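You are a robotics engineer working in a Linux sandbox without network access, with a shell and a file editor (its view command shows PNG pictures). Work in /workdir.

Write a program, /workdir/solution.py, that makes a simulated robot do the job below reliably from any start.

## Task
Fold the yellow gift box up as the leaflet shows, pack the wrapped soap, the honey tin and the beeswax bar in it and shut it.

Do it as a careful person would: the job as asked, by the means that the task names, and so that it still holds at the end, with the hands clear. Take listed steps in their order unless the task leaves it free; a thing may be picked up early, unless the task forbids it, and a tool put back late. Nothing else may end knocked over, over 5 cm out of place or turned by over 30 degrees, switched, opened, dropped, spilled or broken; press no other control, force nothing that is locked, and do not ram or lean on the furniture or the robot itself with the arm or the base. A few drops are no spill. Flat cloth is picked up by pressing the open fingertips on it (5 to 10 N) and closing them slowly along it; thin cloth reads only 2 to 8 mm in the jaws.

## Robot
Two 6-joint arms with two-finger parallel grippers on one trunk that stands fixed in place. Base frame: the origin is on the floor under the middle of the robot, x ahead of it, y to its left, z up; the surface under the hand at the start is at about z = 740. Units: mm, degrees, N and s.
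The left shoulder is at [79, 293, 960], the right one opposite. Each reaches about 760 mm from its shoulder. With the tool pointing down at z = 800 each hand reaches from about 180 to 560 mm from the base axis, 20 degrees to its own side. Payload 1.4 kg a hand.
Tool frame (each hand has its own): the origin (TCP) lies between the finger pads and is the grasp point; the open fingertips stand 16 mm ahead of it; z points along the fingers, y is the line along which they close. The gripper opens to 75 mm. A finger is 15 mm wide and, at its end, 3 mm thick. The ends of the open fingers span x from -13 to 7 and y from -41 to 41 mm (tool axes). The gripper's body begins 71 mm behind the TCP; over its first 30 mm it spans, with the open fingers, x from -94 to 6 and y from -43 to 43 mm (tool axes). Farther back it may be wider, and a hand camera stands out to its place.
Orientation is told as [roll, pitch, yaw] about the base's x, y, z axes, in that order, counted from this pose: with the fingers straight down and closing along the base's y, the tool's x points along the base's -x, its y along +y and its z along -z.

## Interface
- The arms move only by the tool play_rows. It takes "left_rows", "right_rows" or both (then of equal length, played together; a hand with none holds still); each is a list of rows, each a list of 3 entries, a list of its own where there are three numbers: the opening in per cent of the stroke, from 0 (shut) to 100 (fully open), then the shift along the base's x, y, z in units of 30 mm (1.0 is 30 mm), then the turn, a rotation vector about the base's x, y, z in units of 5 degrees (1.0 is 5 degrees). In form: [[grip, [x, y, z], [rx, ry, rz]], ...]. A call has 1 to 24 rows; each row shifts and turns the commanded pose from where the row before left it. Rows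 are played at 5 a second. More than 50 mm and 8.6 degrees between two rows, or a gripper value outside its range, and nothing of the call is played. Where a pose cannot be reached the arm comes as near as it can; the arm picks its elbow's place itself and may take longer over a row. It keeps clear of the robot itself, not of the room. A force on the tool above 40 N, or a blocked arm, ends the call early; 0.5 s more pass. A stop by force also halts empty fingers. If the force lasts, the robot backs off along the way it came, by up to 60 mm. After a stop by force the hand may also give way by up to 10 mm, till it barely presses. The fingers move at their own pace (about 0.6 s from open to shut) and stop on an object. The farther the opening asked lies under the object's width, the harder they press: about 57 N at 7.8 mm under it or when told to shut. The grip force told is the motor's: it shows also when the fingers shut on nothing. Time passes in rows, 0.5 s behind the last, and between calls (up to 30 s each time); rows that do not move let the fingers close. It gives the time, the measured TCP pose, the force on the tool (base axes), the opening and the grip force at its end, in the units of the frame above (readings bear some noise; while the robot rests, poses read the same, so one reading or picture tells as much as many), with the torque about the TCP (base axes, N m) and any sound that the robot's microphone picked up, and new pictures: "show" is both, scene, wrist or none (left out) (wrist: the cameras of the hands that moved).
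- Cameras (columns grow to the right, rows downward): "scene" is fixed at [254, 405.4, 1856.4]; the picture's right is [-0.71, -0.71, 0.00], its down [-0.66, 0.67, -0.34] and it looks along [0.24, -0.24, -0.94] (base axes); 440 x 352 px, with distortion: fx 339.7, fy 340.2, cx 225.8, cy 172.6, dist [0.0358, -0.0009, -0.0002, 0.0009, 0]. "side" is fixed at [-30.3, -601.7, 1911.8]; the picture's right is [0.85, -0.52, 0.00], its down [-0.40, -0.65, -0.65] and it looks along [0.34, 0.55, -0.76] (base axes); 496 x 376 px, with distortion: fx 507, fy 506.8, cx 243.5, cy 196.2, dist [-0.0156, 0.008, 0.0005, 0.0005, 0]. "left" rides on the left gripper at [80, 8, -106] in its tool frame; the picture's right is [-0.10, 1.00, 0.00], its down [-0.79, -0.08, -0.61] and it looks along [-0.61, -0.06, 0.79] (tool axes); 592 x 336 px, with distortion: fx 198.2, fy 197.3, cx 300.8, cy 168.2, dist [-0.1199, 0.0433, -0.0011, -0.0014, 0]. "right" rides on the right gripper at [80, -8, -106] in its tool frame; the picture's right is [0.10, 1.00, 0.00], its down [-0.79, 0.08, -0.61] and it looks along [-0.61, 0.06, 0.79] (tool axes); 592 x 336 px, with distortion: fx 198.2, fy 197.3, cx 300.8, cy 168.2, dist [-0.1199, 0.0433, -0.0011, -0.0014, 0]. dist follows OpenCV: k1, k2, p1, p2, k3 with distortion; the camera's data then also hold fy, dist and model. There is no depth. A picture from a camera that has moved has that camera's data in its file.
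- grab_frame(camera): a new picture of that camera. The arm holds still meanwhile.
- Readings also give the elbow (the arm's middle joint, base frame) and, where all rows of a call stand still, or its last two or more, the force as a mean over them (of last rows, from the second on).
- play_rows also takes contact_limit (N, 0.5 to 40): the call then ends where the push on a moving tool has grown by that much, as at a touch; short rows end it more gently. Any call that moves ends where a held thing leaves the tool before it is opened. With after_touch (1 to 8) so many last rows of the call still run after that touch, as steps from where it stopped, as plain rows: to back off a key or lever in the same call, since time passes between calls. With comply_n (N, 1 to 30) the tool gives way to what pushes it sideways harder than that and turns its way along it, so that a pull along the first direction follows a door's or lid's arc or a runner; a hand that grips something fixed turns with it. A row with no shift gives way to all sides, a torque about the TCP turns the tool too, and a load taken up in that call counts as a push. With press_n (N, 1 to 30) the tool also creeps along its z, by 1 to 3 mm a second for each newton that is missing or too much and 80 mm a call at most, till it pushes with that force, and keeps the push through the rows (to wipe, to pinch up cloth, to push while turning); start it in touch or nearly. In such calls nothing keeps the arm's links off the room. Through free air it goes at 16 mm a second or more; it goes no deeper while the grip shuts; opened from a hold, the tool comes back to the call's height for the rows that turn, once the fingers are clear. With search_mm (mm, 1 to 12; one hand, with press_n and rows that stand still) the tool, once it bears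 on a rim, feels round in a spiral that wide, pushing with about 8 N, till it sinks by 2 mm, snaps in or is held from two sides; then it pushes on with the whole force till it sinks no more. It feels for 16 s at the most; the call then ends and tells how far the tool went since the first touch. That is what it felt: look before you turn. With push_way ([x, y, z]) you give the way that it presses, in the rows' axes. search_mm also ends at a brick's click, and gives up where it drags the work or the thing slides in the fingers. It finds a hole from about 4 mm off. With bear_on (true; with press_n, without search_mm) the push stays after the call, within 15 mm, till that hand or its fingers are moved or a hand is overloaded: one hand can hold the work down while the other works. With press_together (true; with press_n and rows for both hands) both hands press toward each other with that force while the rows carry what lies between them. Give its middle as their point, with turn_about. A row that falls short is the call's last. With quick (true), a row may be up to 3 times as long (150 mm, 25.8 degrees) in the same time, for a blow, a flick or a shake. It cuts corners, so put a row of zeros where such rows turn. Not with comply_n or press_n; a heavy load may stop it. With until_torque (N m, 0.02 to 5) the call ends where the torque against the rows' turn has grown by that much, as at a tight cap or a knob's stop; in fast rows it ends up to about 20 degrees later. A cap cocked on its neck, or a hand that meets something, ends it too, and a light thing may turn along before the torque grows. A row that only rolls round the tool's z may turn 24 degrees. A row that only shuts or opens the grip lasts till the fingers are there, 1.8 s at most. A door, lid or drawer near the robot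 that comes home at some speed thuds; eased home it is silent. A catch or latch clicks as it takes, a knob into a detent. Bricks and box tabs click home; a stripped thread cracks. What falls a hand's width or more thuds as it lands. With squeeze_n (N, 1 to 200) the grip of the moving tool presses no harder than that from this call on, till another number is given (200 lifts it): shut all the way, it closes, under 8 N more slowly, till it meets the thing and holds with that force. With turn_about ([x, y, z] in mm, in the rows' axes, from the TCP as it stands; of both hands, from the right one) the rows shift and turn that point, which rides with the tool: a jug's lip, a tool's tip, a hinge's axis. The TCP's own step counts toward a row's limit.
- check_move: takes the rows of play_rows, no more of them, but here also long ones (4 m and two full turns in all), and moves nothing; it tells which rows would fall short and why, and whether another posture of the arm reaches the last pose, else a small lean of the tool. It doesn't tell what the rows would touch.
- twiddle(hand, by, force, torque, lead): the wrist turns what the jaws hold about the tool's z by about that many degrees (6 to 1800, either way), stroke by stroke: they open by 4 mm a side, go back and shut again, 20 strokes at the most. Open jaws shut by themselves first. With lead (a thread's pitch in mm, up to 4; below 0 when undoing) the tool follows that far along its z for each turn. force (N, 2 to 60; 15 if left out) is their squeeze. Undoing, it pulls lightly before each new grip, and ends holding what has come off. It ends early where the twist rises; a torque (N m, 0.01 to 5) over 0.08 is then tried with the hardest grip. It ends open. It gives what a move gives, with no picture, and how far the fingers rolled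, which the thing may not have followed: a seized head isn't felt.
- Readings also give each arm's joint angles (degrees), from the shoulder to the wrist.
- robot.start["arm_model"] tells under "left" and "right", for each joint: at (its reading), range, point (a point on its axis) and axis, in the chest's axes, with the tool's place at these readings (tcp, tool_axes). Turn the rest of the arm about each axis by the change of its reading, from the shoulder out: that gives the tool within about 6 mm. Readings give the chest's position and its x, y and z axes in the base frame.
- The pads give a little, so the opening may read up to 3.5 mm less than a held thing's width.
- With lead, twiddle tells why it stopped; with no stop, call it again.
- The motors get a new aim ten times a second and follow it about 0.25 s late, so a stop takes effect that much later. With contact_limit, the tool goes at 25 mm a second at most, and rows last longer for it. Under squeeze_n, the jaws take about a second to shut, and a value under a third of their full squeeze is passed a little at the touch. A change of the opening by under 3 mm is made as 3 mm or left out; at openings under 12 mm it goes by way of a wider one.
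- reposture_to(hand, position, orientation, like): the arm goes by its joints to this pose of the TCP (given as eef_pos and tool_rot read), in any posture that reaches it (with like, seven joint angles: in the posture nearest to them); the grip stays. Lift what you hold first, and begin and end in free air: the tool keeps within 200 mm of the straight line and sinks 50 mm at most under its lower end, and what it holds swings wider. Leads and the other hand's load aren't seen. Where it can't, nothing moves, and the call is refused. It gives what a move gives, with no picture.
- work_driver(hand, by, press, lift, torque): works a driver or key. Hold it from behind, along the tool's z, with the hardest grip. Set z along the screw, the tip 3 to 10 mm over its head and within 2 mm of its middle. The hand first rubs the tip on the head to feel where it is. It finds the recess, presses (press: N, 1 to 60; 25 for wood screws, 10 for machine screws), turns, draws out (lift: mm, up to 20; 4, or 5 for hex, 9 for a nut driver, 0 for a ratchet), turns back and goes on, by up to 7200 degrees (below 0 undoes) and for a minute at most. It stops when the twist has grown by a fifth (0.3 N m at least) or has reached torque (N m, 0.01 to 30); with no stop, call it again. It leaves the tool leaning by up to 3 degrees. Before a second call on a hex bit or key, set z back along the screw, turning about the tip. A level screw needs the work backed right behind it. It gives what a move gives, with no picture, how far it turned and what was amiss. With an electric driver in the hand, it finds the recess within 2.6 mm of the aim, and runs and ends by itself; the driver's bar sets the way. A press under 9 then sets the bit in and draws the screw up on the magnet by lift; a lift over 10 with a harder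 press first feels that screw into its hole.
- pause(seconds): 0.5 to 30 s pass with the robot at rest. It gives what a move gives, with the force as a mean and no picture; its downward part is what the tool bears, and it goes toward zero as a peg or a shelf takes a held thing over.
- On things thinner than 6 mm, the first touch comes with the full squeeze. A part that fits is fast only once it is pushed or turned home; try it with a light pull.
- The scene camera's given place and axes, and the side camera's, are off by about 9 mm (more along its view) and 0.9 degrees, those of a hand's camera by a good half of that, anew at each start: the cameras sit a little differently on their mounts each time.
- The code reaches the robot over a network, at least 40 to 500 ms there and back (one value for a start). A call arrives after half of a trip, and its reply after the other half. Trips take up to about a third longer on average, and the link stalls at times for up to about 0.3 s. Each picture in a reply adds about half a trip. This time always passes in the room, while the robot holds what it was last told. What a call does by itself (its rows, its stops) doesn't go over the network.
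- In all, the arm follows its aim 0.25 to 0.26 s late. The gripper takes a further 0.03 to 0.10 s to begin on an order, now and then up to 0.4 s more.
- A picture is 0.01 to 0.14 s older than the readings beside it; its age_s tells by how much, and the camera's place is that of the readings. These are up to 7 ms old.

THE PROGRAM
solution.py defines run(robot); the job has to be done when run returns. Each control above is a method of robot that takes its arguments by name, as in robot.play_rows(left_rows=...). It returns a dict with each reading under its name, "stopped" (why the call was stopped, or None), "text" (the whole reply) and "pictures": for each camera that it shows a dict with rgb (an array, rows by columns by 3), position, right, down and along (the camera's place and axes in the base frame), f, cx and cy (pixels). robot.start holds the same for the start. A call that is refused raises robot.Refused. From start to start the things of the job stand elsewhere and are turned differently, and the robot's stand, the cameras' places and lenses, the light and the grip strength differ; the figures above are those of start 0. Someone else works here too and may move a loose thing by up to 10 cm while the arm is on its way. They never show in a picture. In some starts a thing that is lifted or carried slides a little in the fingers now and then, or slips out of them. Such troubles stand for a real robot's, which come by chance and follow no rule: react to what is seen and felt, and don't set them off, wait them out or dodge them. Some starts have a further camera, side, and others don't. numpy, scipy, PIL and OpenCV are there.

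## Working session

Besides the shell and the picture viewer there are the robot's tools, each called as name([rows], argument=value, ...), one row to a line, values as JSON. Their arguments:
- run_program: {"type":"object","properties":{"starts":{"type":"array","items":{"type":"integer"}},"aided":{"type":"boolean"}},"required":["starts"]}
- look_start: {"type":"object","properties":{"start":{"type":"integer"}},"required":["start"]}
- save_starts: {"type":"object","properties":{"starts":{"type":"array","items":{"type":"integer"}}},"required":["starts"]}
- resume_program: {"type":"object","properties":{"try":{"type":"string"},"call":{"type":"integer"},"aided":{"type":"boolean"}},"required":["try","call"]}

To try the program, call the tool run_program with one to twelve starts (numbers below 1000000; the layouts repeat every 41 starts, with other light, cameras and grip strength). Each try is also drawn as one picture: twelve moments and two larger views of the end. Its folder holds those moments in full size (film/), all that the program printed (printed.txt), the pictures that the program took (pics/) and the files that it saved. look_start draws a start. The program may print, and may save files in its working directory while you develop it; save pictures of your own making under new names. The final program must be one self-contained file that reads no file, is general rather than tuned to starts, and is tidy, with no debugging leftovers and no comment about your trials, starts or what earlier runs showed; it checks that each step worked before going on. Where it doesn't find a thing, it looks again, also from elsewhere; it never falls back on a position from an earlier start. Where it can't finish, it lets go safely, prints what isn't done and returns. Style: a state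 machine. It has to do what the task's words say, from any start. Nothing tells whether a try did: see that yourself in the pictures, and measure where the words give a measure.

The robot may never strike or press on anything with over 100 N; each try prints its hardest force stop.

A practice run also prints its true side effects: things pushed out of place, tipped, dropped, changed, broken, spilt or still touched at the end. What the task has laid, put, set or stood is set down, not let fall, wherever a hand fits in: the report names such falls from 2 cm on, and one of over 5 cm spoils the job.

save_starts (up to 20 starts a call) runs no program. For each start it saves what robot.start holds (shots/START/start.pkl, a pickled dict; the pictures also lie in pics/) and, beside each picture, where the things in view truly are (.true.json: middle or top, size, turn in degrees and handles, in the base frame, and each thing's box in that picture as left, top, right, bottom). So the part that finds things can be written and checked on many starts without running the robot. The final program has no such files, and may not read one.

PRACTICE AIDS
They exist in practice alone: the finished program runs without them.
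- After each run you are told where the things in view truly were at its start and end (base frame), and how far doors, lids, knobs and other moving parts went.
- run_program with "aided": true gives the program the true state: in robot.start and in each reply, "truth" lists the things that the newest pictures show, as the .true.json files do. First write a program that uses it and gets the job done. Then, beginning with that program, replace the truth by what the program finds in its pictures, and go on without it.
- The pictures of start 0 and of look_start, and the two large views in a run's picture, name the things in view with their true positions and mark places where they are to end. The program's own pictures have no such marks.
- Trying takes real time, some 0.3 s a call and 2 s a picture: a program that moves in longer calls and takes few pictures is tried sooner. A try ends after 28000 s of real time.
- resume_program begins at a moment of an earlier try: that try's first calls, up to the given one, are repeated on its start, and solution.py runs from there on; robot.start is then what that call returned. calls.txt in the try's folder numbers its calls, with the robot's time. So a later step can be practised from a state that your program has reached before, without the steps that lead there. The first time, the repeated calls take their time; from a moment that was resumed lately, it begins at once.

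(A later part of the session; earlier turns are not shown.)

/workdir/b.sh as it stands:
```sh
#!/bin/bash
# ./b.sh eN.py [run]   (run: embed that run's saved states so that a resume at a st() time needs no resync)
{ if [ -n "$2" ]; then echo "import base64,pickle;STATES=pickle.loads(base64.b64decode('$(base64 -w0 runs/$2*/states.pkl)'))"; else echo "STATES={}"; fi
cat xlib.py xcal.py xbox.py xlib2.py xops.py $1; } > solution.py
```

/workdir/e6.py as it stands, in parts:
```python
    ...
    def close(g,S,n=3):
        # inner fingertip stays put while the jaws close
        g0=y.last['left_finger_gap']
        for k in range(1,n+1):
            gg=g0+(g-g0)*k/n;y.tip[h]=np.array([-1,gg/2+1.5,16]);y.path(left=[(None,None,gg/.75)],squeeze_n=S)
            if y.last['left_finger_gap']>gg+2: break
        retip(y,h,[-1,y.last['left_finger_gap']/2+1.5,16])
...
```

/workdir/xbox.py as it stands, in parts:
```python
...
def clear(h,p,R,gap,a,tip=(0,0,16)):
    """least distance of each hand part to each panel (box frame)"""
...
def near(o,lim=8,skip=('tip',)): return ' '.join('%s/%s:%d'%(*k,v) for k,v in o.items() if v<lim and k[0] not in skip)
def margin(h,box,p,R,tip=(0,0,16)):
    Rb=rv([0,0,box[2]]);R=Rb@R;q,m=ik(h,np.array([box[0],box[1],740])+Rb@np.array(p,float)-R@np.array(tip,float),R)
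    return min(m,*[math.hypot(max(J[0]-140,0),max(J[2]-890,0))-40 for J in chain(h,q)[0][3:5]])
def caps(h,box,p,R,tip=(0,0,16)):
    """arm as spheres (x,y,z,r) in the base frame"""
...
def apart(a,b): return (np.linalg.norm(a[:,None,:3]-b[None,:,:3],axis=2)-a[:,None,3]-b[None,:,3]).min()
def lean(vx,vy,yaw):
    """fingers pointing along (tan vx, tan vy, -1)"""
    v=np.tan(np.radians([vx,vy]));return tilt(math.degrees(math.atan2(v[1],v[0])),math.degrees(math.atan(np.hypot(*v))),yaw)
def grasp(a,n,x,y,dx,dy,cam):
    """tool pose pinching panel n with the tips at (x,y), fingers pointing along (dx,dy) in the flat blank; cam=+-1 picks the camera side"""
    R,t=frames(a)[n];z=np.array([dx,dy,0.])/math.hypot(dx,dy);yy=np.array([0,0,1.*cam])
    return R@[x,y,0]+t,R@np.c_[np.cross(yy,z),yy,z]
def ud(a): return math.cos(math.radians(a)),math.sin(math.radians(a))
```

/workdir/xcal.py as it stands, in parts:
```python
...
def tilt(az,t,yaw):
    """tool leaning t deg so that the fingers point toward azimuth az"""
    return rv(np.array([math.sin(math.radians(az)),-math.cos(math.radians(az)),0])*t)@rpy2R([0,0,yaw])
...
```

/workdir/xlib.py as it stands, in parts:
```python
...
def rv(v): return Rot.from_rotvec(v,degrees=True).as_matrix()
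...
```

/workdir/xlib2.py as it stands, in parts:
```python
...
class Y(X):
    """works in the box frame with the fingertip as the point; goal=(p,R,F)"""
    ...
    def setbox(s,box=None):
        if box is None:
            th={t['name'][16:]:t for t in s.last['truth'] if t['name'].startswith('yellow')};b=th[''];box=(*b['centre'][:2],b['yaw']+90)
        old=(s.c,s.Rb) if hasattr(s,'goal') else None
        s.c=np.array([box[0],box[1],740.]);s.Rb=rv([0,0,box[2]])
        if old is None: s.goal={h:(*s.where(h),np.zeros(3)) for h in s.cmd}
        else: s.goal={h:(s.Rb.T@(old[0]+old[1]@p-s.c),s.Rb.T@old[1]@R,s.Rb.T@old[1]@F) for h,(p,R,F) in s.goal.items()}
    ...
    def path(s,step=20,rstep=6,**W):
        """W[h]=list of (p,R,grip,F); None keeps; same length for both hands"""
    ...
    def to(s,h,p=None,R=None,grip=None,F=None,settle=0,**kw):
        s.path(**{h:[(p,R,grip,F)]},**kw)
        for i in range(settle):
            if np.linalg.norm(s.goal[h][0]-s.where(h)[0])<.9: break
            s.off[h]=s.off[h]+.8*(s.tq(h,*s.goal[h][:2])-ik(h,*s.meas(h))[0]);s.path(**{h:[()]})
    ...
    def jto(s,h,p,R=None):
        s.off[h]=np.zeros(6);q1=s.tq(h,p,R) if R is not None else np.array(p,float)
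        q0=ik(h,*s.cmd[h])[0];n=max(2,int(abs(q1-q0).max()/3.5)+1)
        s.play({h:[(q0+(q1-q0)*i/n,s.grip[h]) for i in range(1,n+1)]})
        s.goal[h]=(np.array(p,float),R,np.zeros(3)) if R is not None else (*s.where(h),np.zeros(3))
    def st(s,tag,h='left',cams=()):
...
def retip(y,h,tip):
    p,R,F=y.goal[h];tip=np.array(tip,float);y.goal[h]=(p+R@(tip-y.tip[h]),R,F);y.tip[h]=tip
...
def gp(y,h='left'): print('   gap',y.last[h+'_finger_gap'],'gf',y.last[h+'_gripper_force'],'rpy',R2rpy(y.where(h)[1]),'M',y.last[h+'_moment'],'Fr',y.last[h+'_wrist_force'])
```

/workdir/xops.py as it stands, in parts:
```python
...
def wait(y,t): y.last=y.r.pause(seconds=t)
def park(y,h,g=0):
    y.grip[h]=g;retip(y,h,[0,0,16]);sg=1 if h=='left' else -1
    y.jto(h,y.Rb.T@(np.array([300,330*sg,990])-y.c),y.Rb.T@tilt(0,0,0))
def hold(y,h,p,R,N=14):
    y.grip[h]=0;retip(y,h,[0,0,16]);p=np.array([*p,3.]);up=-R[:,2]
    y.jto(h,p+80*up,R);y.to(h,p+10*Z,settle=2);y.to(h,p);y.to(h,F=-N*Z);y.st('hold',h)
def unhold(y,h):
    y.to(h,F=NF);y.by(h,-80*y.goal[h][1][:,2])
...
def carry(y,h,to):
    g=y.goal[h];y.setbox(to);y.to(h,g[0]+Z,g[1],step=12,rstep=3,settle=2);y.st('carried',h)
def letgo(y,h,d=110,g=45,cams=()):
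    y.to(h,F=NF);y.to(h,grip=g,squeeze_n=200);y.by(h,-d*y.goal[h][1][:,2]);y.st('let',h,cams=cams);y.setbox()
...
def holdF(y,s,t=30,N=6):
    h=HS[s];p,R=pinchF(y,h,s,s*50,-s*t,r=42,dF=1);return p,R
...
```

```bash
cd /workdir; for f in e9 e10 e11 e13 e15 e16 e17 o3 mont; do echo "## $f"; cat $f.py; done; ls runs; tail -5 runs/035*/calls.txt; tail -20 runs/035*/printed.txt; ls start0/pics
```

```text
## e9
def run(robot):
    y=Y(robot);h='left';y.setbox()
    crease(y,h,(-55,35),(-1,0),1,0,34)
    assert angles(y)['F']>5
    y.grip[h]=0
    R=lambda t:lean(t,-15,70)
    def P(a,r=62):
        t=math.radians(a);return np.array([-51.5-r*math.cos(t)-5*math.sin(t),35,2+r*math.sin(t)-3*math.cos(t)])
    y.jto(h,[-142,35,80],R(25))
    hold(y,'right',(28,-25),tilt(85,45,0));y.setbox()
    y.to(h,[-140,35,6],settle=2);y.st('before')
    y.to(h,[-116,35,5]);y.st('in')
    y.path(left=[([-112,35,15],),([-105,35,30],),(P(50),R(25))]);y.st('50')
    y.path(left=[(P(a),R(max(0,(110-a)/2.4))) for a in(65,80,95,110,125)]);y.st('125')
    y.to(h,P(137),F=[3,0,-3]);y.st('135');wait(y,8);y.st('135')
    y.to(h,F=NF);y.path(left=[(P(a),) for a in(120,100,80)]+[([-100,35,110],)]);y.st('front',cams=[h])
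    unhold(y,'right');y.st('end')
## e10
def run(robot):
    y=Y(robot);y.setbox()
    park(y,'right')
    y.by('left',60*Z)
    p0,R0_=pinchF(y,'left',-1)
    carry(y,'left',(430,290,-30))
    y.to('left',*about(p0,R0_,[0,88,0],[-8,0,0]));y.st('rolled',cams=['left'])
    h='right';y.grip[h]=54;retip(y,h,[0,-20,16])
    G=lambda a,w:grasp({'B':a,'RW':w},'RW',178,-92,*ud(110),1)
    p,R=G(0,27);p[2]=6;u=R[:,2]*[1,1,0];u/=np.linalg.norm(u)
    y.jto(h,p-65*u-90*R[:,2],R);y.to(h,p-65*u,settle=2);y.st('before',h,cams=[h])
    y.to(h,p,settle=1);y.st('in',h,cams=[h])
    y.to('left',p0,R0_);letgo(y,'left')
    hold(y,'left',(-20,150),lean(24,-16,58),N=16);y.setbox()
    retip(y,h,[0,0,16]);y.to(h,*G(5,27),grip=0,squeeze_n=40);y.st('pinch',h);gp(y,h)
    for a,w in((30,15),(60,0),(90,0),(115,0),(135,0)):
        y.path(right=[G(a-10,w),G(a,w)]);y.st(str(a),h);y.to(h,settle=1);y.st(str(a),h)
    wait(y,8);y.st('135',h);gp(y,h);y.off[h]*=0
    y.path(right=[G(a,0) for a in(120,100,80)]);y.st('back',h)
    letgo(y,h,80,cams=[h])
    unhold(y,'left');y.st('end',cams=['left'])
## e11
def run(robot):
    y=Y(robot);y.setbox()
    p0,R0_=holdF(y,-1);carry(y,'right',(430,170,10));y.to('right',p0,F=-8*Z)
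    ears(y,1)
    raiseflap(y,1,p0,R0_,top=92)
    roll(y,1,45)
    h='left';s=1
    for g in(18,13):
        y.to(h,[8,92-g/2,24],grip=g/.75);y.st('g%d'%g,h);gp(y,h)
    y.to(h,F=-8*Z);y.st('down',h);gp(y,h)
    y.to(h,[8,85,24],grip=0,squeeze_n=6);y.st('sq',h);gp(y,h)
    y.to(h,F=-14*Z);y.st('down',h);gp(y,h)
    y.to(h,F=NF,grip=40,squeeze_n=200);y.st('r8',h);y.by(h,-90*y.goal[h][1][:,2]);y.st('r9',h,cams=[h])
## e13
def run(robot):
    y=Y(robot);h='left';s=1
    p,R,F=y.goal['right']
    y.to('right',*about(p,R,[-51.5,0,1.5],[0,10.5,0]));y.to('right',F=[1.5,0,-6]);y.st('F90','right')
    y.setbox();y.st('F90','right')
    roll(y,1,45)
    for g in(20,16,12):
        y.to(h,[8,90-g/2,24],grip=g/.75);y.st('g%d'%g,h);gp(y,h)
    y.to(h,F=-8*Z);y.st('down',h);gp(y,h)
    y.to(h,[8,85,24],grip=0,squeeze_n=6);y.st('sq',h);gp(y,h)
    y.to(h,F=-14*Z);y.st('down',h);gp(y,h)
    y.to(h,F=NF,grip=40,squeeze_n=200);y.st('r8',h);y.by(h,-90*y.goal[h][1][:,2]);y.st('r9',h,cams=[h])
## e15
def run(robot):
    y=Y(robot);h='left';s=1
    y.to(h,[8,85,28],grip=0,squeeze_n=200);y.st('sq',h);gp(y,h)
    y.path(left=[()]);y.st('sq',h);gp(y,h)
    for f in(20,10,6,3):
        y.path(left=[(),(),()],squeeze_n=f);y.st('sq%d'%f,h);gp(y,h)
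    for f in(5,10,15):
        y.to(h,F=-f*Z);y.st('dn%d'%f,h);gp(y,h)
    y.to(h,F=NF);y.to(h,grip=40,squeeze_n=200);y.st('r8',h);y.by(h,-90*y.goal[h][1][:,2]);y.st('r9',h,cams=[h])
    letgo(y,'right');wait(y,4);y.st('end')
## e16
def run(robot):
    y=Y(robot);y.setbox();h='left';y.grip[h]=0
    R=lambda t:lean(t,-15,70)
    def P(a,r=62):
        t=math.radians(a);return np.array([-51.5-r*math.cos(t)-5*math.sin(t),35,2+r*math.sin(t)-3*math.cos(t)])
    Fn=lambda a,f:f*np.array([math.sin(math.radians(a)),0,math.cos(math.radians(a))])
    y.to(h,P(60),R(10))
    hold(y,'right',(10,-140),tilt(85,35,0));y.setbox()
    y.path(left=[(P(a),R(max(0,(110-a)/2.4)),None,Fn(a,(a-70)/25)) for a in(80,95,110,125,135)]);y.st('135')
    for a,f in((142,3.5),(150,4),(155,6),(158,10)):
        y.to(h,P(a),F=Fn(a,f));y.st(str(a))
    wait(y,6);y.st('held')
    y.to(h,F=NF);y.path(left=[(P(a),) for a in(120,100,80)]+[([-100,35,110],)]);y.st('front');wait(y,5);y.st('front')
    unhold(y,'right');y.st('end')
## e17
def run(robot):
    y=Y(robot);p0,R0_=y.goal['left'][:2]
    earhold(y,-1,63,55)
    y.to('right',F=-15*Z);y.st('push','right')
    letgo(y,'right',90)
    raiseflap(y,-1,p0,R0_,top=92)
    roll(y,-1,45,be=30,x0=5);latch(y,-1,5)
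    letgo(y,'left',cams=['left','right'])
## o3
for f in('xlib','xcal','xbox'): exec(open(f+'.py').read())
A0={'F':90,'B':90,**{s+n:v for s in 'LR' for n,v in(('Fe',90),('Be',90),('O',90),('T',80),('I',99))}}
b=(453,159,9)
def scan(h,n,x,y,As,angs,hold=None):
    for a in angs:
        for cam in(1,-1):
            W=[grasp({**A0,**A},n,x,y,*ud(a),cam) for A in As];m=[int(margin(h,b,W[0][0]-70*W[0][1][:,2],W[0][1]))]+[int(margin(h,b,*w)) for w in W]
            if min(m)>-5: print(h,n,a,cam,m,hold and int(min(apart(caps(h,b,*w),caps(*hold)) for w in W)),[near(clear(h,*w,3,{**A0,**A}),4,('tip',)).replace('fing/'+n,'').replace(':0','').replace(':-1','') for w,A in zip(W,As)][-2:])
hR=('right',b,*grasp(A0,'F',-101,-25,*ud(50),-1));hL=('left',b,*grasp(A0,'F',-101,25,*ud(-50),1))
print(margin(*hR),margin(*hL))
scan('left','LW',170,85,[{'B':B} for B in(58,70,80,92)],range(-140,-85,10),hR)
print();scan('left','LW',170,102,[{'LW':B} for B in(0,45,90,120,138)],range(-150,-105,10),hR)
print();scan('right','RW',170,-102,[{'RW':B} for B in(0,45,90,120,138)],range(110,155,10),hL)
for h,s in(('left',1),('right',-1)):
  print();scan(h,'Tk',255,s*45,[{'Tk':t,'Lid':-t/4,'LW':80,'RW':80} for t in(0,30,60,90)],[-s*a for a in range(100,165,15)],hR if s>0 else hL)
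## mont
import sys,pickle,cv2,numpy as np,glob
def load(f):
    if f.endswith('.png'): return cv2.imread(f)
    return pickle.load(open(f,'rb'))[0]['rgb'][...,::-1].copy()
def mont(files,out='v/m.png',cols=3,scale=1.0,gamma=1,crop=None):
    ims=[]
    for f in files:
        im=load(f)
        if crop: im=im[crop[1]:crop[3],crop[0]:crop[2]]
        im=(255*(im/255.)**gamma).astype(np.uint8)
        im=cv2.resize(im,None,fx=scale,fy=scale,interpolation=cv2.INTER_CUBIC)
        cv2.putText(im,f.split('/')[-1].rsplit('.',1)[0],(4,16),0,.55,(255,0,0),2); ims.append(im)
    h=max(i.shape[0] for i in ims);w=max(i.shape[1] for i in ims)
    rows=-(-len(ims)//cols); o=np.zeros((rows*h,cols*w,3),np.uint8)
    for k,i in enumerate(ims): o[k//cols*h:k//cols*h+i.shape[0],k%cols*w:k%cols*w+i.shape[1]]=i
    cv2.imwrite(out,o)
if __name__=='__main__':
    import argparse
    a=argparse.ArgumentParser();a.add_argument('names',nargs='+');a.add_argument('-r',default=None);a.add_argument('-c',type=int,default=3);a.add_argument('-s',type=float,default=1);a.add_argument('-g',type=float,default=1);a.add_argument('-o',default='v/m.png');a.add_argument('-k',default=None)
    a=a.parse_args(); r=sorted(glob.glob('runs/%s*'%(a.r or '')))[-1]
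    fs=[]
    for n in a.names: fs+=sorted(glob.glob(r+'/'+n+('' if n.endswith('.png') else '.pkl')))
    mont(fs,a.o,a.c,a.s,a.g,eval(a.k) if a.k else None)
003_start0
004_start0
005_start0
006_start0
006_start12
006_start27
007_start0
008_start0
009_start0
010_start0
011_start0
012_start0
013_start0
014_start0
015_start0
016_start0
017_start0
018_start0
019_start0
020_start0
021_start0
022_start0
023_start0
024_start0
025_start0
026_start0
027_start0
028_start0
029_start0
030_start0
031_start0
032_start0
033_start0
034_start0
035_start0
275 479.1 s play_rows
276 480.2 s play_rows
277 482.1 s play_rows
278 482.3 s grab_frame
279 482.6 s grab_frame
467.2_r6 r [ 10.8 -70.9  30.3] goal [  5. -79.  24.] F [ 0.8 -0.  -0.6] F=90.7 LBe=89.3 LFe=89.5 LI=99.0 LO=89.7 LT=80.3 RBe=89.1 RFe=89.4 RI=75.0 RO=89.4 RT=86.4 (447, 173, 743, 10, 1)
   gap 25.7 gf 1.1 rpy [  1.7 -31.8  -1.9] M [0.07, -0.01, 0.03] Fr [1.1, 0.1, 0.6]
TEXT ['stops so far: 1']
468.1_sq r [ 10.3 -78.9  31.5] goal [  5. -85.  28.] F [ 1.3  0.7 -1.7] F=88.5 LBe=89.3 LFe=89.5 LI=99.0 LO=89.7 LT=80.3 RBe=89.6 RFe=89.5 RI=112.5 RO=90.0 RT=67.5 (450, 171, 742, 9, 1)
   gap 8.4 gf 57.1 rpy [  0.3 -31.7  -0.9] M [-0.19, 0.04, 0.09] Fr [0.0, -1.2, 1.6]
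TEXT ['stops so far: 1']
TEXT ['stops so far: 1']
470.7_eased r [ 10.4 -79.9  31.3] goal [  5. -85.  28.] F [ 0.3  0.3 -0.4] F=88.8 LBe=89.3 LFe=89.5 LI=99.0 LO=89.7 LT=80.3 RBe=89.6 RFe=89.6 RI=112.5 RO=90.1 RT=67.5 (449, 171, 742, 9, 1)
   gap 9.3 gf 7.0 rpy [  0.6 -31.9  -1. ] M [-0.09, -0.08, 0.08] Fr [-1.0, -0.8, 0.8]
TEXT ['heard: click', 'stops so far: 1']
472.8_dn r [  0.6 -82.    6.9] goal [  5. -85.  28.] F [-0.8 -0.8 -9.7] F=90.2 LBe=89.3 LFe=89.5 LI=99.0 LO=89.7 LT=80.3 RBe=89.4 RFe=89.5 RI=98.9 RO=89.8 RT=81.4 (448, 170, 743, 8, 1)
   gap 9.3 gf 6.0 rpy [  0.6 -28.4  -1. ] M [-0.09, 0.26, -0.03] Fr [6.2, 6.5, 8.9]
TEXT ['stops so far: 1']
TEXT ['stops so far: 1']
TEXT ['stops so far: 1']
477.8_latched r [-44.5 -80.4 110.8] goal [-45.  -85.  114.6] F [ 0.1 -0.5  2.5] F=90.2 LBe=89.3 LFe=89.5 LI=99.0 LO=89.7 LT=80.3 RBe=89.3 RFe=89.5 RI=98.5 RO=89.7 RT=80.9 (446, 166, 744, 9, 1)
TEXT ['stops so far: 1']
TEXT ['stops so far: 1']
TEXT ['stops so far: 1']
482.1_let l [-34.7  91.4 149. ] goal [-47.7 105.  138.7] F [-0.5  1.3 -4.4] B=58.0 F=90.1 LBe=89.3 LFe=89.5 LI=99.0 LO=89.7 LT=80.3 LW=1.1 RBe=89.3 RFe=89.5 RI=98.5 RO=89.7 RT=80.9 (453, 159, 741, 9, 0)
000_left.json
000_left.png
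000_right.json
000_right.png
000_scene.json
000_scene.png
000_side.json
000_side.png
```

View /workdir/start0/pics/000_side.png

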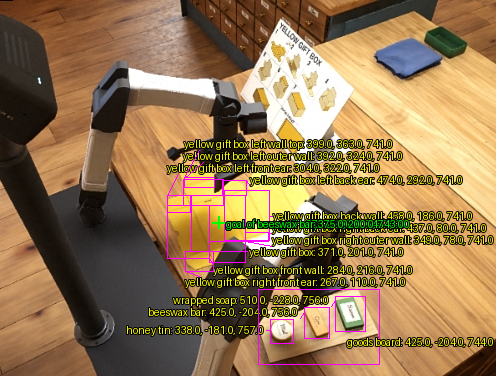

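```bash
cd /workdir; ls runs/035*/ runs/035*/film; python mont.py 'p*let*' -r 035 -c 2 -s 1.2
```

```text
runs/035_start0/:
calls.txt
film
film.png
p00_462.3_r2_right.pkl
p01_464.6_r4_right.pkl
p02_482.1_let_left.pkl
p02_482.1_let_right.pkl
pics
printed.txt
solution.py
states.pkl

runs/035_start0/film:
00_341s.png
01_359s.png
02_359s.png
03_378s.png
04_400s.png
05_400s.png
06_422s.png
07_422s.png
08_445s.png
09_468s.png
10_468s.png
11_483s.png
```

View /workdir/v/m.png

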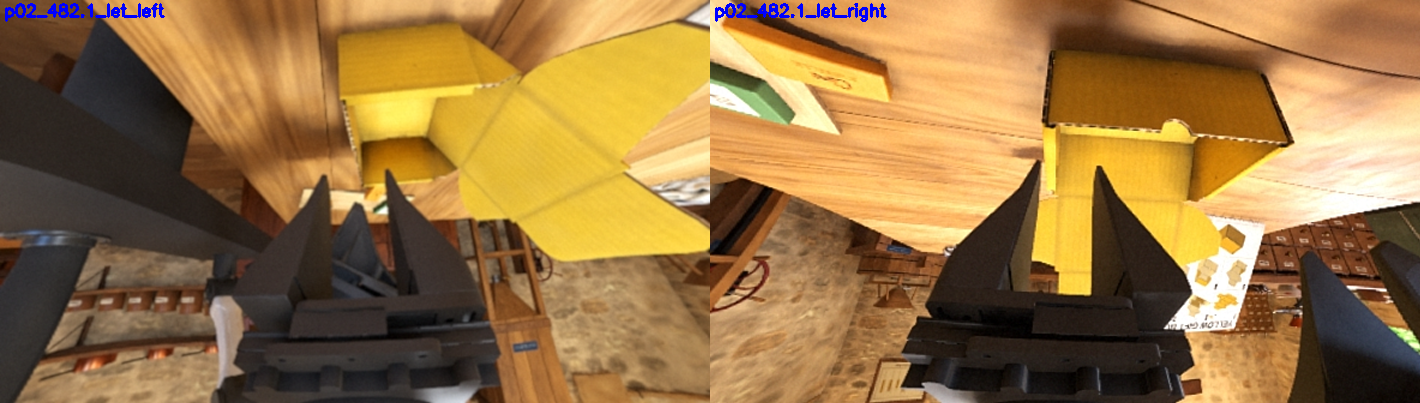

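```bash
cd /workdir; cat > o4.py <<'E'
for f in('xlib','xcal','xbox'): exec(open(f+'.py').read())
A0={'F':90,'B':58,**{s+n:v for s in 'LR' for n,v in(('Fe',90),('Be',90),('O',90),('T',80),('I',99))}}
for b in[(430,290,-30),(430,250,-20),(400,220,-20),(400,180,-10),(400,150,0)]:
  hL=('left',b,*grasp(A0,'F',-93.5,50,*ud(-30),1))
  print(b,margin(*hL))
  for a in(90,100,110,120):
    W=[grasp({**A0,'B':B},'RW',165,-85,*ud(a),1) for B in(58,70,80,95)]
    print('  ',a,[int(margin('right',b,*w)) for w in W],[int(apart(caps('right',b,*w),caps(*hL))) for w in W],near(clear('right',*W[0],3,A0),6))
E
python o4.py
```

```text
(430, 290, -30) -21.67501365178086
   90 [16, 16, 15, 14] [160, 142, 129, 113] fing/RW:0 cam/table:0
   100 [33, 34, 34, 32] [160, 142, 128, 112] fing/RW:0
   110 [53, 54, 54, 52] [160, 142, 128, 112] fing/RW:0
   120 [52, 59, 63, 67] [159, 141, 127, 111] fing/RW:0
(430, 250, -20) -5.95695782084961
   90 [20, 18, 16, 12] [160, 142, 129, 113] fing/RW:0 cam/table:0
   100 [40, 39, 36, 32] [160, 142, 128, 112] fing/RW:0
   110 [40, 48, 54, 52] [160, 142, 128, 112] fing/RW:0
   120 [39, 48, 56, 69] [159, 141, 127, 111] fing/RW:0
(400, 220, -20) -1.4217393542733987
   90 [12, 10, 8, 5] [160, 142, 129, 113] fing/RW:0 cam/table:0
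   100 [33, 32, 30, 25] [160, 142, 128, 112] fing/RW:0
   110 [39, 47, 52, 46] [160, 142, 128, 112] fing/RW:0
   120 [38, 47, 56, 64] [159, 141, 127, 111] fing/RW:0
(400, 180, -10) 18.51549521848692
   90 [18, 15, 12, 6] [160, 142, 129, 113] fing/RW:0 cam/table:0
   100 [28, 32, 36, 30] [160, 142, 128, 112] fing/RW:0
   110 [26, 33, 39, 48] [160, 142, 128, 112] fing/RW:0
   120 [28, 36, 43, 54] [159, 141, 127, 111] fing/RW:0
(400, 150, 0) 38.62155072664595
   90 [19, 20, 18, 11] [160, 142, 129, 113] fing/RW:0 cam/table:0
   100 [16, 19, 22, 27] [160, 142, 128, 112] fing/RW:0
   110 [18, 23, 27, 34] [160, 142, 128, 112] fing/RW:0
   120 [-17, 29, 34, 42] [159, 141, 127, 111] fing/RW:0
```

```bash
cd /workdir; cat > e18.py <<'E'
def run(robot):
    y=Y(robot);y.setbox()
    park(y,'right')
    p0,R0_=holdF(y,1);carry(y,'left',(400,160,-3));y.to('left',p0,F=-6*Z)
    h='right';y.grip[h]=45;retip(y,h,[0,0,16])
    G=lambda a,l=0:grasp({'B':a,'Lid':l},'RW',160,-82,*ud(110),1)
    p,R=G(58);y.jto(h,p-100*R[:,2],R);y.to(h,p-70*R[:,2],settle=2);y.to(h,p);y.to(h,grip=0,squeeze_n=200);y.st('pinch',h);gp(y,h)
    for a,l,f in((65,5,1),(72,15,2),(80,25,4),(85,30,7),(90,35,10),(92,35,14)):
        n=np.array([-math.sin(math.radians(a)),0,math.cos(math.radians(a))])
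        y.path(right=[(*G(a,l),None,f*n)],left=[(None,None,None,-f*n-6*Z)]);y.st(str(a),h);y.st(str(a))
    y.path(right=[(*G(90,20),None,NF)],left=[(None,None,None,-6*Z)]);y.st('back',h)
    letgo(y,h,90,cams=[h]);wait(y,4);y.st('end')
E
./b.sh e18.py 035
```

```text
(no output)
```

resume_program(try="035_start0", call=279, aided=true)

```text
start 0: the program ran to its end; ended at 529 s after 30 calls; force stops 0; side effects: gift box front is still touched; picture: runs/036_start0/film.png
truly, at the start (base frame, mm): yellow gift box middle [371.0, 201.0, 741.0], turned -100.0 degrees; wrapped soap middle [510.0, -228.0, 756.0], turned -108.0 degrees; yellow gift box inside top [375.0, 200.0, 743.0], turned -100.0 degrees; honey tin middle [338.0, -181.0, 757.0], turned -105.0 degrees; beeswax bar middle [425.0, -204.0, 756.0], turned -101.0 degrees; goods board middle [425.0, -204.0, 744.0], turned -105.0 degrees; yellow gift box front wall middle [284.0, 216.0, 741.0], turned to 0.0 degrees (shut 90.0, open 0.0); yellow gift box back wall middle [458.0, 186.0, 741.0], turned to -0.0 degrees (shut 90.0, open 0.0); yellow gift box right outer wall middle [349.0, 78.0, 741.0], turned to -0.0 degrees (shut 90.0, open 0.0); yellow gift box right front ear middle [267.0, 110.0, 741.0], turned to -0.0 degrees (shut 90.0, open 0.0); yellow gift box right back ear middle [437.0, 80.0, 741.0], turned to 0.0 degrees (shut 90.0, open 0.0); yellow gift box left front ear middle [304.0, 322.0, 741.0], turned to -0.0 degrees (shut 90.0, open 0.0); yellow gift box left outer wall middle [392.0, 324.0, 741.0], turned to -0.0 degrees (shut 90.0, open 0.0); yellow gift box right wall top middle [342.0, 39.0, 741.0], turned to 0.0 degrees (shut 90.0, open 0.0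); yellow gift box left back ear middle [474.0, 292.0, 741.0], turned to 0.0 degrees (shut 90.0, open 0.0); yellow gift box left wall top middle [399.0, 363.0, 741.0], turned to 0.0 degrees (shut 90.0, open 0.0)
truly, at the end (base frame, mm): yellow gift box middle [409.0, 158.0, 744.0], turned -94.0 degrees; wrapped soap middle [510.0, -228.0, 756.0], turned -108.0 degrees; honey tin middle [339.0, -181.0, 757.0], turned -105.0 degrees; beeswax bar middle [467.0, -114.0, 752.0], turned -105.0 degrees; yellow gift box left inner wall middle [414.0, 240.0, 782.0], turned to 99.0 degrees (shut 90.0, open 0.0); yellow gift box left wall top middle [413.0, 244.0, 817.0], turned to 80.3 degrees (shut 90.0, open 0.0); yellow gift box left outer wall middle [414.0, 247.0, 780.0], turned to 89.7 degrees (shut 90.0, open 0.0); yellow gift box front wall middle [357.0, 162.0, 778.0], turned to 90.6 degrees (shut 90.0, open 0.0); yellow gift box right lid wing middle [465.0, 51.0, 863.0], turned to 7.0 degrees (shut 90.0, open 0.0); yellow gift box left back ear middle [456.0, 240.0, 785.0], turned to 89.8 degrees (shut 90.0, open 0.0); yellow gift box right wall top middle [401.0, 74.0, 818.0], turned to 80.5 degrees (shut 90.0, open 0.0); yellow gift box back wall middle [472.0, 154.0, 780.0], turned to 70.4 degrees (shut 90.0, open 0.0); yellow gift box right back ear middle [444.0, 71.0, 786.0], turned to 89.8 degrees (shut 90.0, open 0.0); yellow gift box right outer wall middle [402.0, 70.0, 781.0], turned to 89.7 degrees (shut 90.0, open 0.0); yellow gift box left lid wing middle [483.0, 258.0, 862.0], turned to 1.1 degrees (shut 90.0, open 0.0); yellow gift box right inner wall middle [402.0, 77.0, 783.0], turned to 98.9 degrees (shut 90.0, open 0.0)
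truly, parts that move: yellow gift box front wall turns from 90 (shut) to 0 (open) degrees: 0 at the start, 0 to 91.1 on the way, 90.6 at the end; yellow gift box back wall turns from 90 (shut) to 0 (open) degrees: -0 at the start, -0 to 70.7 on the way, 70.4 at the end; yellow gift box right outer wall turns from 90 (shut) to 0 (open) degrees: -0 at the start, -4.2 to 90.3 on the way, 89.7 at the end; yellow gift box right front ear turns from 90 (shut) to 0 (open) degrees: -0 at the start, -0 to 90 on the way, 89.5 at the end; yellow gift box right back ear turns from 90 (shut) to 0 (open) degrees: 0 at the start, 0 to 90 on the way, 89.8 at the end; yellow gift box left front ear turns from 90 (shut) to 0 (open) degrees: -0 at the start, -0 to -0 on the way, -0 at the end; yellow gift box left outer wall turns from 90 (shut) to 0 (open) degrees: -0 at the start, -0 to 89.7 on the way, 89.7 at the end; yellow gift box right wall top turns from 90 (shut) to 0 (open) degrees: 0 at the start, -1.6 to 86.4 on the way, 80.5 at the end
.8 (401, 157, 742, -4, 0)
513.1_72 l [-49.4  51.3  43. ] goal [-50.7  50.   43.5] F [ 1.1  0.  -5.6] F=90.9 LBe=89.4 LI=99.0 LO=89.7 LT=80.3 Lid=16.2 RBe=89.4 RI=98.5 RO=89.7 RT=80.8 (401, 157, 742, -4, 0)
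TEXT ['stops so far: 1']
514.4_80 r [ 58.3 -81.7 114.1] goal [ 55.1 -82.  107.7] F [-3.5  2.   0. ] F=91.1 LBe=89.4 LI=99.0 LO=89.7 LT=80.3 Lid=33.8 RBe=89.4 RI=98.5 RO=89.7 RT=80.8 RW=-0.5 (401, 156, 742, -5, 1)
514.4_80 l [-48.8  51.2  43.1] goal [-50.7  50.   43.5] F [ 3.   0.1 -5.4] F=91.1 LBe=89.4 LI=99.0 LO=89.7 LT=80.3 Lid=33.8 RBe=89.4 RI=98.5 RO=89.7 RT=80.8 RW=-0.5 (401, 156, 742, -5, 1)
TEXT ['stops so far: 1']
515.5_85 r [ 47.8 -82.2 111.3] goal [ 43.  -82.  106.4] F [-7.6  0.7  0.1] F=91.1 LBe=89.4 LI=99.0 LO=89.7 LT=80.3 Lid=43.7 RBe=89.4 RI=98.5 RO=89.7 RT=80.8 RW=-0.5 (401, 155, 743, -6, 1)
515.5_85 l [-46.4  51.5  43.3] goal [-50.7  50.   43.5] F [ 5.7  0.2 -5. ] F=91.1 LBe=89.4 LI=99.0 LO=89.7 LT=80.3 Lid=43.7 RBe=89.4 RI=98.5 RO=89.7 RT=80.8 RW=-0.5 (401, 155, 743, -6, 1)
TEXT ['stops so far: 1']
516.6_90 r [ 37.9 -83.9 109.3] goal [ 31.3 -82.  103.6] F [-11.8  -0.2   0.4] F=91.1 LBe=89.6 LI=99.0 LO=89.7 LT=80.3 Lid=53.0 RBe=89.7 RI=98.5 RO=89.7 RT=80.8 RW=-1.4 (404, 153, 744, -8, 2)
516.6_90 l [-42.   51.4  43.8] goal [-50.7  50.   43.5] F [ 8.   0.4 -3.7] F=91.1 LBe=89.6 LI=99.0 LO=89.7 LT=80.3 Lid=53.0 RBe=89.7 RI=98.5 RO=89.7 RT=80.8 RW=-1.4 (404, 153, 744, -8, 2)
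TEXT ['stops so far: 1']
517.7_92 r [ 33.1 -84.7 109.8] goal [ 27.7 -82.  102.8] F [-12.7   4.1  -2.7] F=91.1 LBe=89.9 LI=99.0 LO=89.7 LT=80.3 Lid=54.0 RBe=89.9 RI=98.6 RO=89.6 RT=80.8 RW=-2.9 (406, 152, 745, -10, 3)
517.7_92 l [-37.7  51.7  44.7] goal [-50.7  50.   43.5] F [11.8  0.1 -4. ] F=91.1 LBe=89.9 LI=99.0 LO=89.7 LT=80.3 Lid=54.0 RBe=89.9 RI=98.6 RO=89.6 RT=80.8 RW=-2.9 (406, 152, 745, -10, 3)
TEXT ['stops so far: 1']
519.7_back r [ 51.4 -83.  118.7] goal [ 39.4 -82.  107.9] F [-2.6 -0.4 -0.6] F=91.0 LBe=89.9 LI=99.0 LO=89.7 LT=80.3 Lid=39.5 RBe=89.9 RI=98.9 RO=89.6 RT=80.5 RW=-0.8 (406, 155, 746, -7, 3)
TEXT ['stops so far: 1']
TEXT ['stops so far: 1']
TEXT ['stops so far: 1']
523.6_let r [  28.  -163.   140.8] goal [  28.9 -166.6  136.8] F [-0.2 -0.6 -0.1] B=70.7 F=91.0 LBe=89.9 LI=99.0 LO=89.7 LT=80.3 LW=1.1 RBe=89.9 RI=98.9 RO=89.7 RT=80.5 RW=7.0 (409, 158, 744, -4, 2)
528.6_end l [-55.   53.2  42.9] goal [-60.7  50.5  43.5] F [-1.9  0.3 -2.9] B=70.4 F=90.6 LBe=89.8 LI=99.0 LO=89.7 LT=80.3 LW=1.1 RBe=89.8 RI=98.9 RO=89.7 RT=80.5 RW=7.0 (409, 158, 744, -4, 2)
```

```bash
cd /workdir
head -12 runs/017*/printed.txt | cut -c1-200; grep -h "rolled\|_in \|before" runs/022*/printed.txt | cut -c1-220; cat > o5.py <<'E'
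for f in('xlib','xcal','xbox'): exec(open(f+'.py').read())
A0={'F':90,'RFe':80,'RBe':75,'RO':45}
RR=lambda t,be=30:rv([t,0,0])@tilt(0,be,0)
roll=[(np.array([5,-190,80.]),RR(45)),(np.array([5,-80,110.]),RR(0)),(np.array([5,-85,20.]),RR(0))]
for x,y,a in((105,76,-120),(105,76,-128),(115,72,-120),(105,76,-135)):
  W=[grasp({**A0,'B':B},'B',x,y,*ud(a),-1) for B in(52,70,92)];W=[(W[0][0]-75*W[0][1][:,2],W[0][1])]+W
  print(x,y,a,near(clear('left',*W[1],50,{**A0,'B':52}),10),'|',near(clear('left',*W[3],3,{**A0,'B':92}),10))
  for b in[(430,170,10),(400,170,20),(400,130,10),(380,200,30),(430,100,0),(380,150,10)]:
    print('   ',b,[int(margin('left',b,*w)) for w in W],[int(margin('right',b,*w)) for w in roll],[int(apart(caps('right',b,*w),caps('left',b,*W[-1]))) for w in roll])
E
python o5.py
```

```text
down l [-96.4  34.1   0.8] goal [-94.   35.    1.5] F [ -0.    0.  -15.6]  (407, 179, 742, -9, 0)
   gap 75.0 gf 0.0 rpy [  2.2  -0.3 -89.9] M [-0.05, -0.5, -0.03] Fr [-0.9, -0.5, 15.5]
   gap 75.0 gf 0.0 rpy [  1.9  -0.4 -89.8] M [0.09, -0.52, -0.01] Fr [1.8, -0.1, 12.9]
   gap 62.9 gf 9.4 rpy [  2.2  -0.3 -89.8] M [0.03, -0.55, 0.0] Fr [-0.4, -0.1, 13.4]
   gap 62.9 gf 9.1 rpy [  2.2  -0.3 -89.8] M [0.04, -0.5, -0.02] Fr [0.1, -0.7, 13.9]
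start l [-63.1  34.7   2.4] goal [-63.4  34.2   2. ] F [ -0.6  -0.6 -14.5] F=5.6 (406, 179, 742, -9, 0)
   gap 62.9 gf 8.8 rpy [ -3.3  -0.1 -89.8] M [0.09, -0.65, 0.03] Fr [-1.3, -0.5, 13.1]
rolled l [-56.5  34.1   4.4] goal [-63.4  34.2   2. ] F [ -1.1  -0.4 -15.9] F=32.9 (406, 179, 741, -9, 0)
   gap 62.9 gf 9.0 rpy [-30.    0.3 -90. ] M [0.04, -0.72, -0.01] Fr [-1.4, -0.8, 16.6]
creased l [-63.5  34.8 111.1] goal [-63.4  34.2 112. ] F [-0.   0.   0.6] F=11.0 (406, 179, 742, -9, 0)
hold r [ 25.4 -29.5  -2.2] goal [ 28. -25.   3.] F [ -0.4   1.2 -14.3] F=11.0 (406, 179, 741, -9, 0)
before l [-141.2   34.9    5.1] goal [-140.   35.    6.] F [ 0.4 -0.7 -1.1] F=11.0 (406, 179, 741, -9, 0)
rolled l [-56.3  38.9  52.2] goal [-56.6  36.3  48.8] F [ 0.3 -0.3  0.1] F=82.6 LBe=1.4 LFe=-1.3 LI=1.1 LO=2.8 LT=3.4 RFe=-1.4 (433, 293, 758, -30, 7)
before r [ 203.3 -148.7    8.3] goal [ 202.6 -150.5    6. ] F [-0.4  0.3 -0.4] F=82.6 LBe=1.4 LFe=-1.3 LO=2.8 LT=3.2 RFe=-1.4 (433, 293, 758, -30, 7)
105 76 -120 body/LW:-1 cam/table:6 | fing/B:1 fing/Lid:5 fing/LBe:0 fing/LW:0 body/LW:-1
    (430, 170, 10) [-54, -27, 11, 22] [58, 32, 43] [259, 132, 120]
    (400, 170, 20) [-16, 7, 26, 28] [50, 40, 50] [259, 132, 128]
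    (400, 130, 10) [-34, -4, 27, 28] [51, 51, 64] [259, 132, 120]
    (380, 200, 30) [-1, 21, 26, 29] [47, 31, 41] [259, 132, 128]
    (430, 100, 0) [-80, -45, 4, 24] [42, 49, 65] [259, 132, 114]
    (380, 150, 10) [-36, -3, 24, 24] [47, 49, 62] [259, 132, 117]
105 76 -128 body/LW:-1 | fing/B:1 fing/Lid:2 fing/LBe:0 fing/LW:0 body/LW:-1
    (430, 170, 10) [-63, -26, 12, 27] [58, 32, 43] [258, 115, 102]
    (400, 170, 20) [-20, 4, 34, 37] [50, 40, 50] [258, 115, 111]
    (400, 130, 10) [-32, -8, 26, 36] [51, 51, 64] [258, 115, 103]
    (380, 200, 30) [-2, 18, 33, 37] [47, 31, 41] [258, 115, 115]
    (430, 100, 0) [-90, -53, 4, 29] [42, 49, 65] [258, 115, 97]
    (380, 150, 10) [-34, -5, 25, 30] [47, 49, 62] [258, 115, 100]
115 72 -120 body/LW:-1 | fing/B:1 fing/Lid:1 fing/LBe:0 fing/LW:0 body/LW:-1
    (430, 170, 10) [-59, -27, 10, 23] [58, 32, 43] [254, 125, 113]
    (400, 170, 20) [-18, 6, 26, 28] [50, 40, 50] [254, 125, 120]
    (400, 130, 10) [-34, -6, 26, 28] [51, 51, 64] [254, 125, 113]
    (380, 200, 30) [-3, 19, 26, 29] [47, 31, 41] [254, 125, 120]
    (430, 100, 0) [-85, -50, 3, 25] [42, 49, 65] [254, 125, 108]
    (380, 150, 10) [-37, -5, 23, 26] [47, 49, 62] [254, 125, 110]
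105 76 -135 body/Lid:0 body/Tk:-1 body/LW:-1 | fing/B:0 fing/Lid:0 fing/LBe:0 fing/LW:0 body/Lid:0 body/Tk:-1 body/LW:-1
    (430, 170, 10) [-72, -32, 11, 31] [58, 32, 43] [257, 100, 88]
    (400, 170, 20) [-30, 1, 33, 43] [50, 40, 50] [257, 100, 96]
    (400, 130, 10) [-32, -14, 25, 39] [51, 51, 64] [257, 100, 88]
    (380, 200, 30) [-5, 15, 40, 38] [47, 31, 41] [257, 100, 101]
    (430, 100, 0) [-99, -60, 3, 33] [42, 49, 65] [257, 100, 83]
    (380, 150, 10) [-33, -7, 25, 35] [47, 49, 62] [257, 100, 85]
```

```bash
cd /workdir; cat > e19.py <<'E'
def run(robot):
    y=Y(robot);y.setbox();h='left';y.grip[h]=0
    R=lambda t:lean(t,-15,75)
    def P(a,r=62,t=4):
        a=math.radians(a);return np.array([-51.5-r*math.cos(a)-t*math.sin(a),35,1.5+r*math.sin(a)-t*math.cos(a)])
    def Fn(a,f,i=0):
        a=math.radians(a);return f*np.array([math.sin(a),0,math.cos(a)])+i*np.array([math.cos(a),0,-math.sin(a)])
    y.jto(h,[-142,35,80],R(12))
    hold(y,'right',(10,-130),tilt(85,35,0),N=20);y.setbox()
    y.to(h,[-140,35,8],settle=2);y.to(h,[-138,35,0],F=-2*Z);y.st('before')
    y.to(h,[-129,35,0],F=[5,0,-1.5]);y.st('in')
    for a in(5,12,20,30,40): y.to(h,P(a,78,1),F=Fn(a,.3+a/25,5));y.st(str(a))
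    y.to(h,P(50,70),F=Fn(50,2,2));y.st('50')
    y.to(h,P(65),F=Fn(65,2));y.st('65')
    y.path(left=[(P(a),R(max(0,(110-a)/4)),None,Fn(a,1+(a-70)/30)) for a in(80,95,110,125,135)]);y.st('135')
    for a,f in((145,4),(155,7),(158,12)): y.to(h,P(a),F=Fn(a,f))
    y.st('158');wait(y,7);y.st('held')
    y.to(h,F=NF);y.path(left=[(P(a),) for a in(120,100,80)]+[([-100,35,110],)]);y.st('front');wait(y,3);y.st('front')
    unhold(y,'right');y.st('end')
E
./b.sh e19.py
```

```text
(no output)
```

resume_program(try="016_start0", call=9, aided=true)

```text
start 0: the program ran to its end; ended at 68 s after 31 calls; force stops 0; side effects: none; picture: runs/037_start0/film.png
truly, at the start (base frame, mm): yellow gift box middle [371.0, 201.0, 741.0], turned -100.0 degrees; wrapped soap middle [510.0, -228.0, 756.0], turned -108.0 degrees; yellow gift box inside top [375.0, 200.0, 743.0], turned -100.0 degrees; honey tin middle [338.0, -181.0, 757.0], turned -105.0 degrees; beeswax bar middle [425.0, -204.0, 756.0], turned -101.0 degrees; goods board middle [425.0, -204.0, 744.0], turned -105.0 degrees; yellow gift box front wall middle [284.0, 216.0, 741.0], turned to 0.0 degrees (shut 90.0, open 0.0); yellow gift box back wall middle [458.0, 186.0, 741.0], turned to -0.0 degrees (shut 90.0, open 0.0); yellow gift box right outer wall middle [349.0, 78.0, 741.0], turned to -0.0 degrees (shut 90.0, open 0.0); yellow gift box right front ear middle [267.0, 110.0, 741.0], turned to -0.0 degrees (shut 90.0, open 0.0); yellow gift box right back ear middle [437.0, 80.0, 741.0], turned to 0.0 degrees (shut 90.0, open 0.0); yellow gift box left front ear middle [304.0, 322.0, 741.0], turned to -0.0 degrees (shut 90.0, open 0.0); yellow gift box left outer wall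 middle [392.0, 324.0, 741.0], turned to -0.0 degrees (shut 90.0, open 0.0); yellow gift box right wall top middle [342.0, 39.0, 741.0], turned to 0.0 degrees (shut 90.0, open 0.0); yellow gift box left back ear middle [474.0, 292.0, 741.0], turned to 0.0 degrees (shut 90.0, open 0.0); yellow gift box left wall top middle [399.0, 363.0, 741.0], turned to 0.0 degrees (shut 90.0, open 0.0)
truly, at the end (base frame, mm): yellow gift box middle [411.0, 179.0, 742.0], turned -100.0 degrees; wrapped soap middle [510.0, -228.0, 756.0], turned -108.0 degrees; yellow gift box inside top [414.0, 178.0, 743.0], turned -100.0 degrees; honey tin middle [338.0, -181.0, 757.0], turned -105.0 degrees; beeswax bar middle [425.0, -204.0, 756.0], turned -101.0 degrees; yellow gift box right wall top middle [381.0, 17.0, 742.0], turned to 0.2 degrees (shut 90.0, open 0.0); yellow gift box right inner wall middle [374.0, -22.0, 742.0], turned to -0.0 degrees (shut 90.0, open 0.0); yellow gift box right outer wall middle [388.0, 56.0, 741.0], turned to -0.0 degrees (shut 90.0, open 0.0); yellow gift box front wall middle [324.0, 195.0, 742.0], turned to 0.5 degrees (shut 90.0, open 0.0); yellow gift box right back ear middle [476.0, 57.0, 742.0], turned to 0.0 degrees (shut 90.0, open 0.0); yellow gift box left front ear middle [345.0, 300.0, 742.0], turned to 0.0 degrees (shut 90.0, open 0.0); yellow gift box right front ear middle [306.0, 88.0, 742.0], turned to 0.0 degrees (shut 90.0, open 0.0); yellow gift box left outer wall middle [433.0, 302.0, 742.0], turned to 0.0 degrees (shut 90.0, open 0.0); yellow gift box right lid wing middle [562.0, 45.0, 742.0], turned to 0.0 degrees (shut 90.0, open 0.0); yellow gift box left wall top middle [440.0, 341.0, 742.0], turned to 0.0 degrees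 (shut 90.0, open 0.0); yellow gift box back wall middle [497.0, 163.0, 742.0], turned to 0.0 degrees (shut 90.0, open 0.0)
truly, parts that move: yellow gift box front wall turns from 90 (shut) to 0 (open) degrees: 0 at the start, 0 to 0.5 on the way, 0.5 at the end; yellow gift box back wall turns from 90 (shut) to 0 (open) degrees: -0 at the start, -0 to -0 on the way, 0 at the end; yellow gift box right outer wall turns from 90 (shut) to 0 (open) degrees: -0 at the start, -0 to -0 on the way, -0 at the end; yellow gift box right front ear turns from 90 (shut) to 0 (open) degrees: -0 at the start, -0 to -0 on the way, 0 at the end; yellow gift box right back ear turns from 90 (shut) to 0 (open) degrees: 0 at the start, 0 to 0 on the way, 0 at the end; yellow gift box left front ear turns from 90 (shut) to 0 (open) degrees: -0 at the start, -0 to -0 on the way, 0 at the end; yellow gift box left outer wall turns from 90 (shut) to 0 (open) degrees: -0 at the start, -0 to -0 on the way, 0 at the end; yellow gift box right wall top turns from 90 (shut) to 0 (open) degrees: 0 at the start, 0 to 0.2 on the way, 0.2 at the end
31.0_hold r [   8.1 -134.5   -2.4] goal [  10. -130.    3.] F [ -0.4   0.8 -19.6]  (407, 179, 741, -9, 0)
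35.4_before l [-140.6   35.1    1.3] goal [-138.   35.    0.] F [ 1.6 -1.  -3.7]  (407, 179, 741, -9, 0)
36.7_in l [-127.    37.4    2.5] goal [-129.   35.    0.] F [ 6.3 -2.3 -5.5]  (407, 179, 741, -9, 0)
37.6_5 l [-102.1   42.5   12.4] goal [-129.3   35.     7.3] F [1.2 0.1 1.1] F=0.5 (410, 179, 742, -10, 0)
38.5_12 l [-93.9  43.9  24.9] goal [-128.    35.    16.7] F [-0.5  0.3  1.4] F=0.5 (410, 179, 742, -10, 0)
39.4_20 l [-91.4  44.4  34.2] goal [-125.1   35.    27.2] F [-0.6  0.1  0.7] F=0.5 (410, 179, 742, -10, 0)
40.3_30 l [-88.   43.9  47.1] goal [-119.5   35.    39.6] F [ 0.4 -0.4 -0.8] F=0.5 (410, 179, 742, -10, 0)
41.2_40 l [-82.2  43.8  56.4] goal [-111.9   35.    50.9] F [ 0.   0.  -0.2] F=0.5 (410, 179, 742, -10, 0)
42.4_50 l [-80.4  40.1  58. ] goal [-99.6  35.   52.6] F [-0.1 -0.3 -0.4] F=0.5 (410, 179, 742, -10, 0)
43.3_65 l [-67.1  38.5  61. ] goal [-81.3  35.   56. ] F [-0.5 -0.3  0.2] F=0.5 (410, 179, 742, -10, 0)
45.1_135 l [ 2.3 41.4 45.4] goal [-10.5  35.   48.2] F [-0.3 -0.3 -0.4] F=0.5 (410, 179, 742, -10, 0)
48.5_158 l [20.8 51.9  8.7] goal [ 4.5 35.  28.4] F [ 0.4  0.1 -0.7] F=0.5 (411, 179, 742, -10, 0)
56.1_held l [21.  52.3  8.6] goal [ 4.5 35.  28.4] F [ 0.4  0.  -0.9] F=0.5 (411, 179, 742, -10, 0)
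60.6_front l [-97.9  35.6 109.6] goal [-100.   35.  110.] F [ 0.2 -0.4 -1. ] F=0.5 (411, 179, 742, -10, 0)
64.3_front l [-97.9  35.5 109.5] goal [-100.   35.  110.] F [ 0.1 -0.3 -0.8] F=0.5 (411, 179, 742, -10, 0)
68.1_end l [-98.1  35.6 109.5] goal [-100.   35.  110.] F [ 0.2 -0.4 -0.9] F=0.5 (411, 179, 742, -10, 0)
```

```bash
cd /workdir; cat > e20.py <<'E'
def run(robot):
    y=Y(robot);y.setbox();h='left';y.grip[h]=0
    def P(a,r=62,t=4):
        a=math.radians(a);return np.array([-51.5-r*math.cos(a)-t*math.sin(a),35,1.5+r*math.sin(a)-t*math.cos(a)])
    y.jto(h,[-142,35,80],lean(12,0,90))
    hold(y,'right',(10,-130),tilt(85,35,0),N=20);y.setbox()
    for nm,R,g,tip,N in(('a',lean(12,0,90),0,[0,-3,16],4),('b',lean(22,0,90),0,[0,-3,16],4),('d',lean(18,0,90),30,[0,-14,16],4),('e',lean(12,10,80),0,[0,-3,16],4),('f',lean(12,-10,100),0,[0,-3,16],4),('c',lean(3,0,170),0,[7,0,16],4),('g',lean(0,0,90),100,[0,37,16],4)):
        try:
            y.grip[h]=g;retip(y,h,tip)
            y.jto(h,[-135,35,50],R);y.to(h,[-135,35,8],settle=2);y.to(h,[-133,35,0],F=-2*Z);y.st(nm+'before')
            y.to(h,[-125,35,0],F=[N,0,-2]);y.st('in')
            y.to(h,[-125,35,8],F=[N,0,.5],step=3);y.st('up')
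            y.to(h,[-135,35,10],F=NF);y.to(h,[-135,35,50])
        except RuntimeError as e: print(e)
E
./b.sh e20.py
```

```text
(no output)
```

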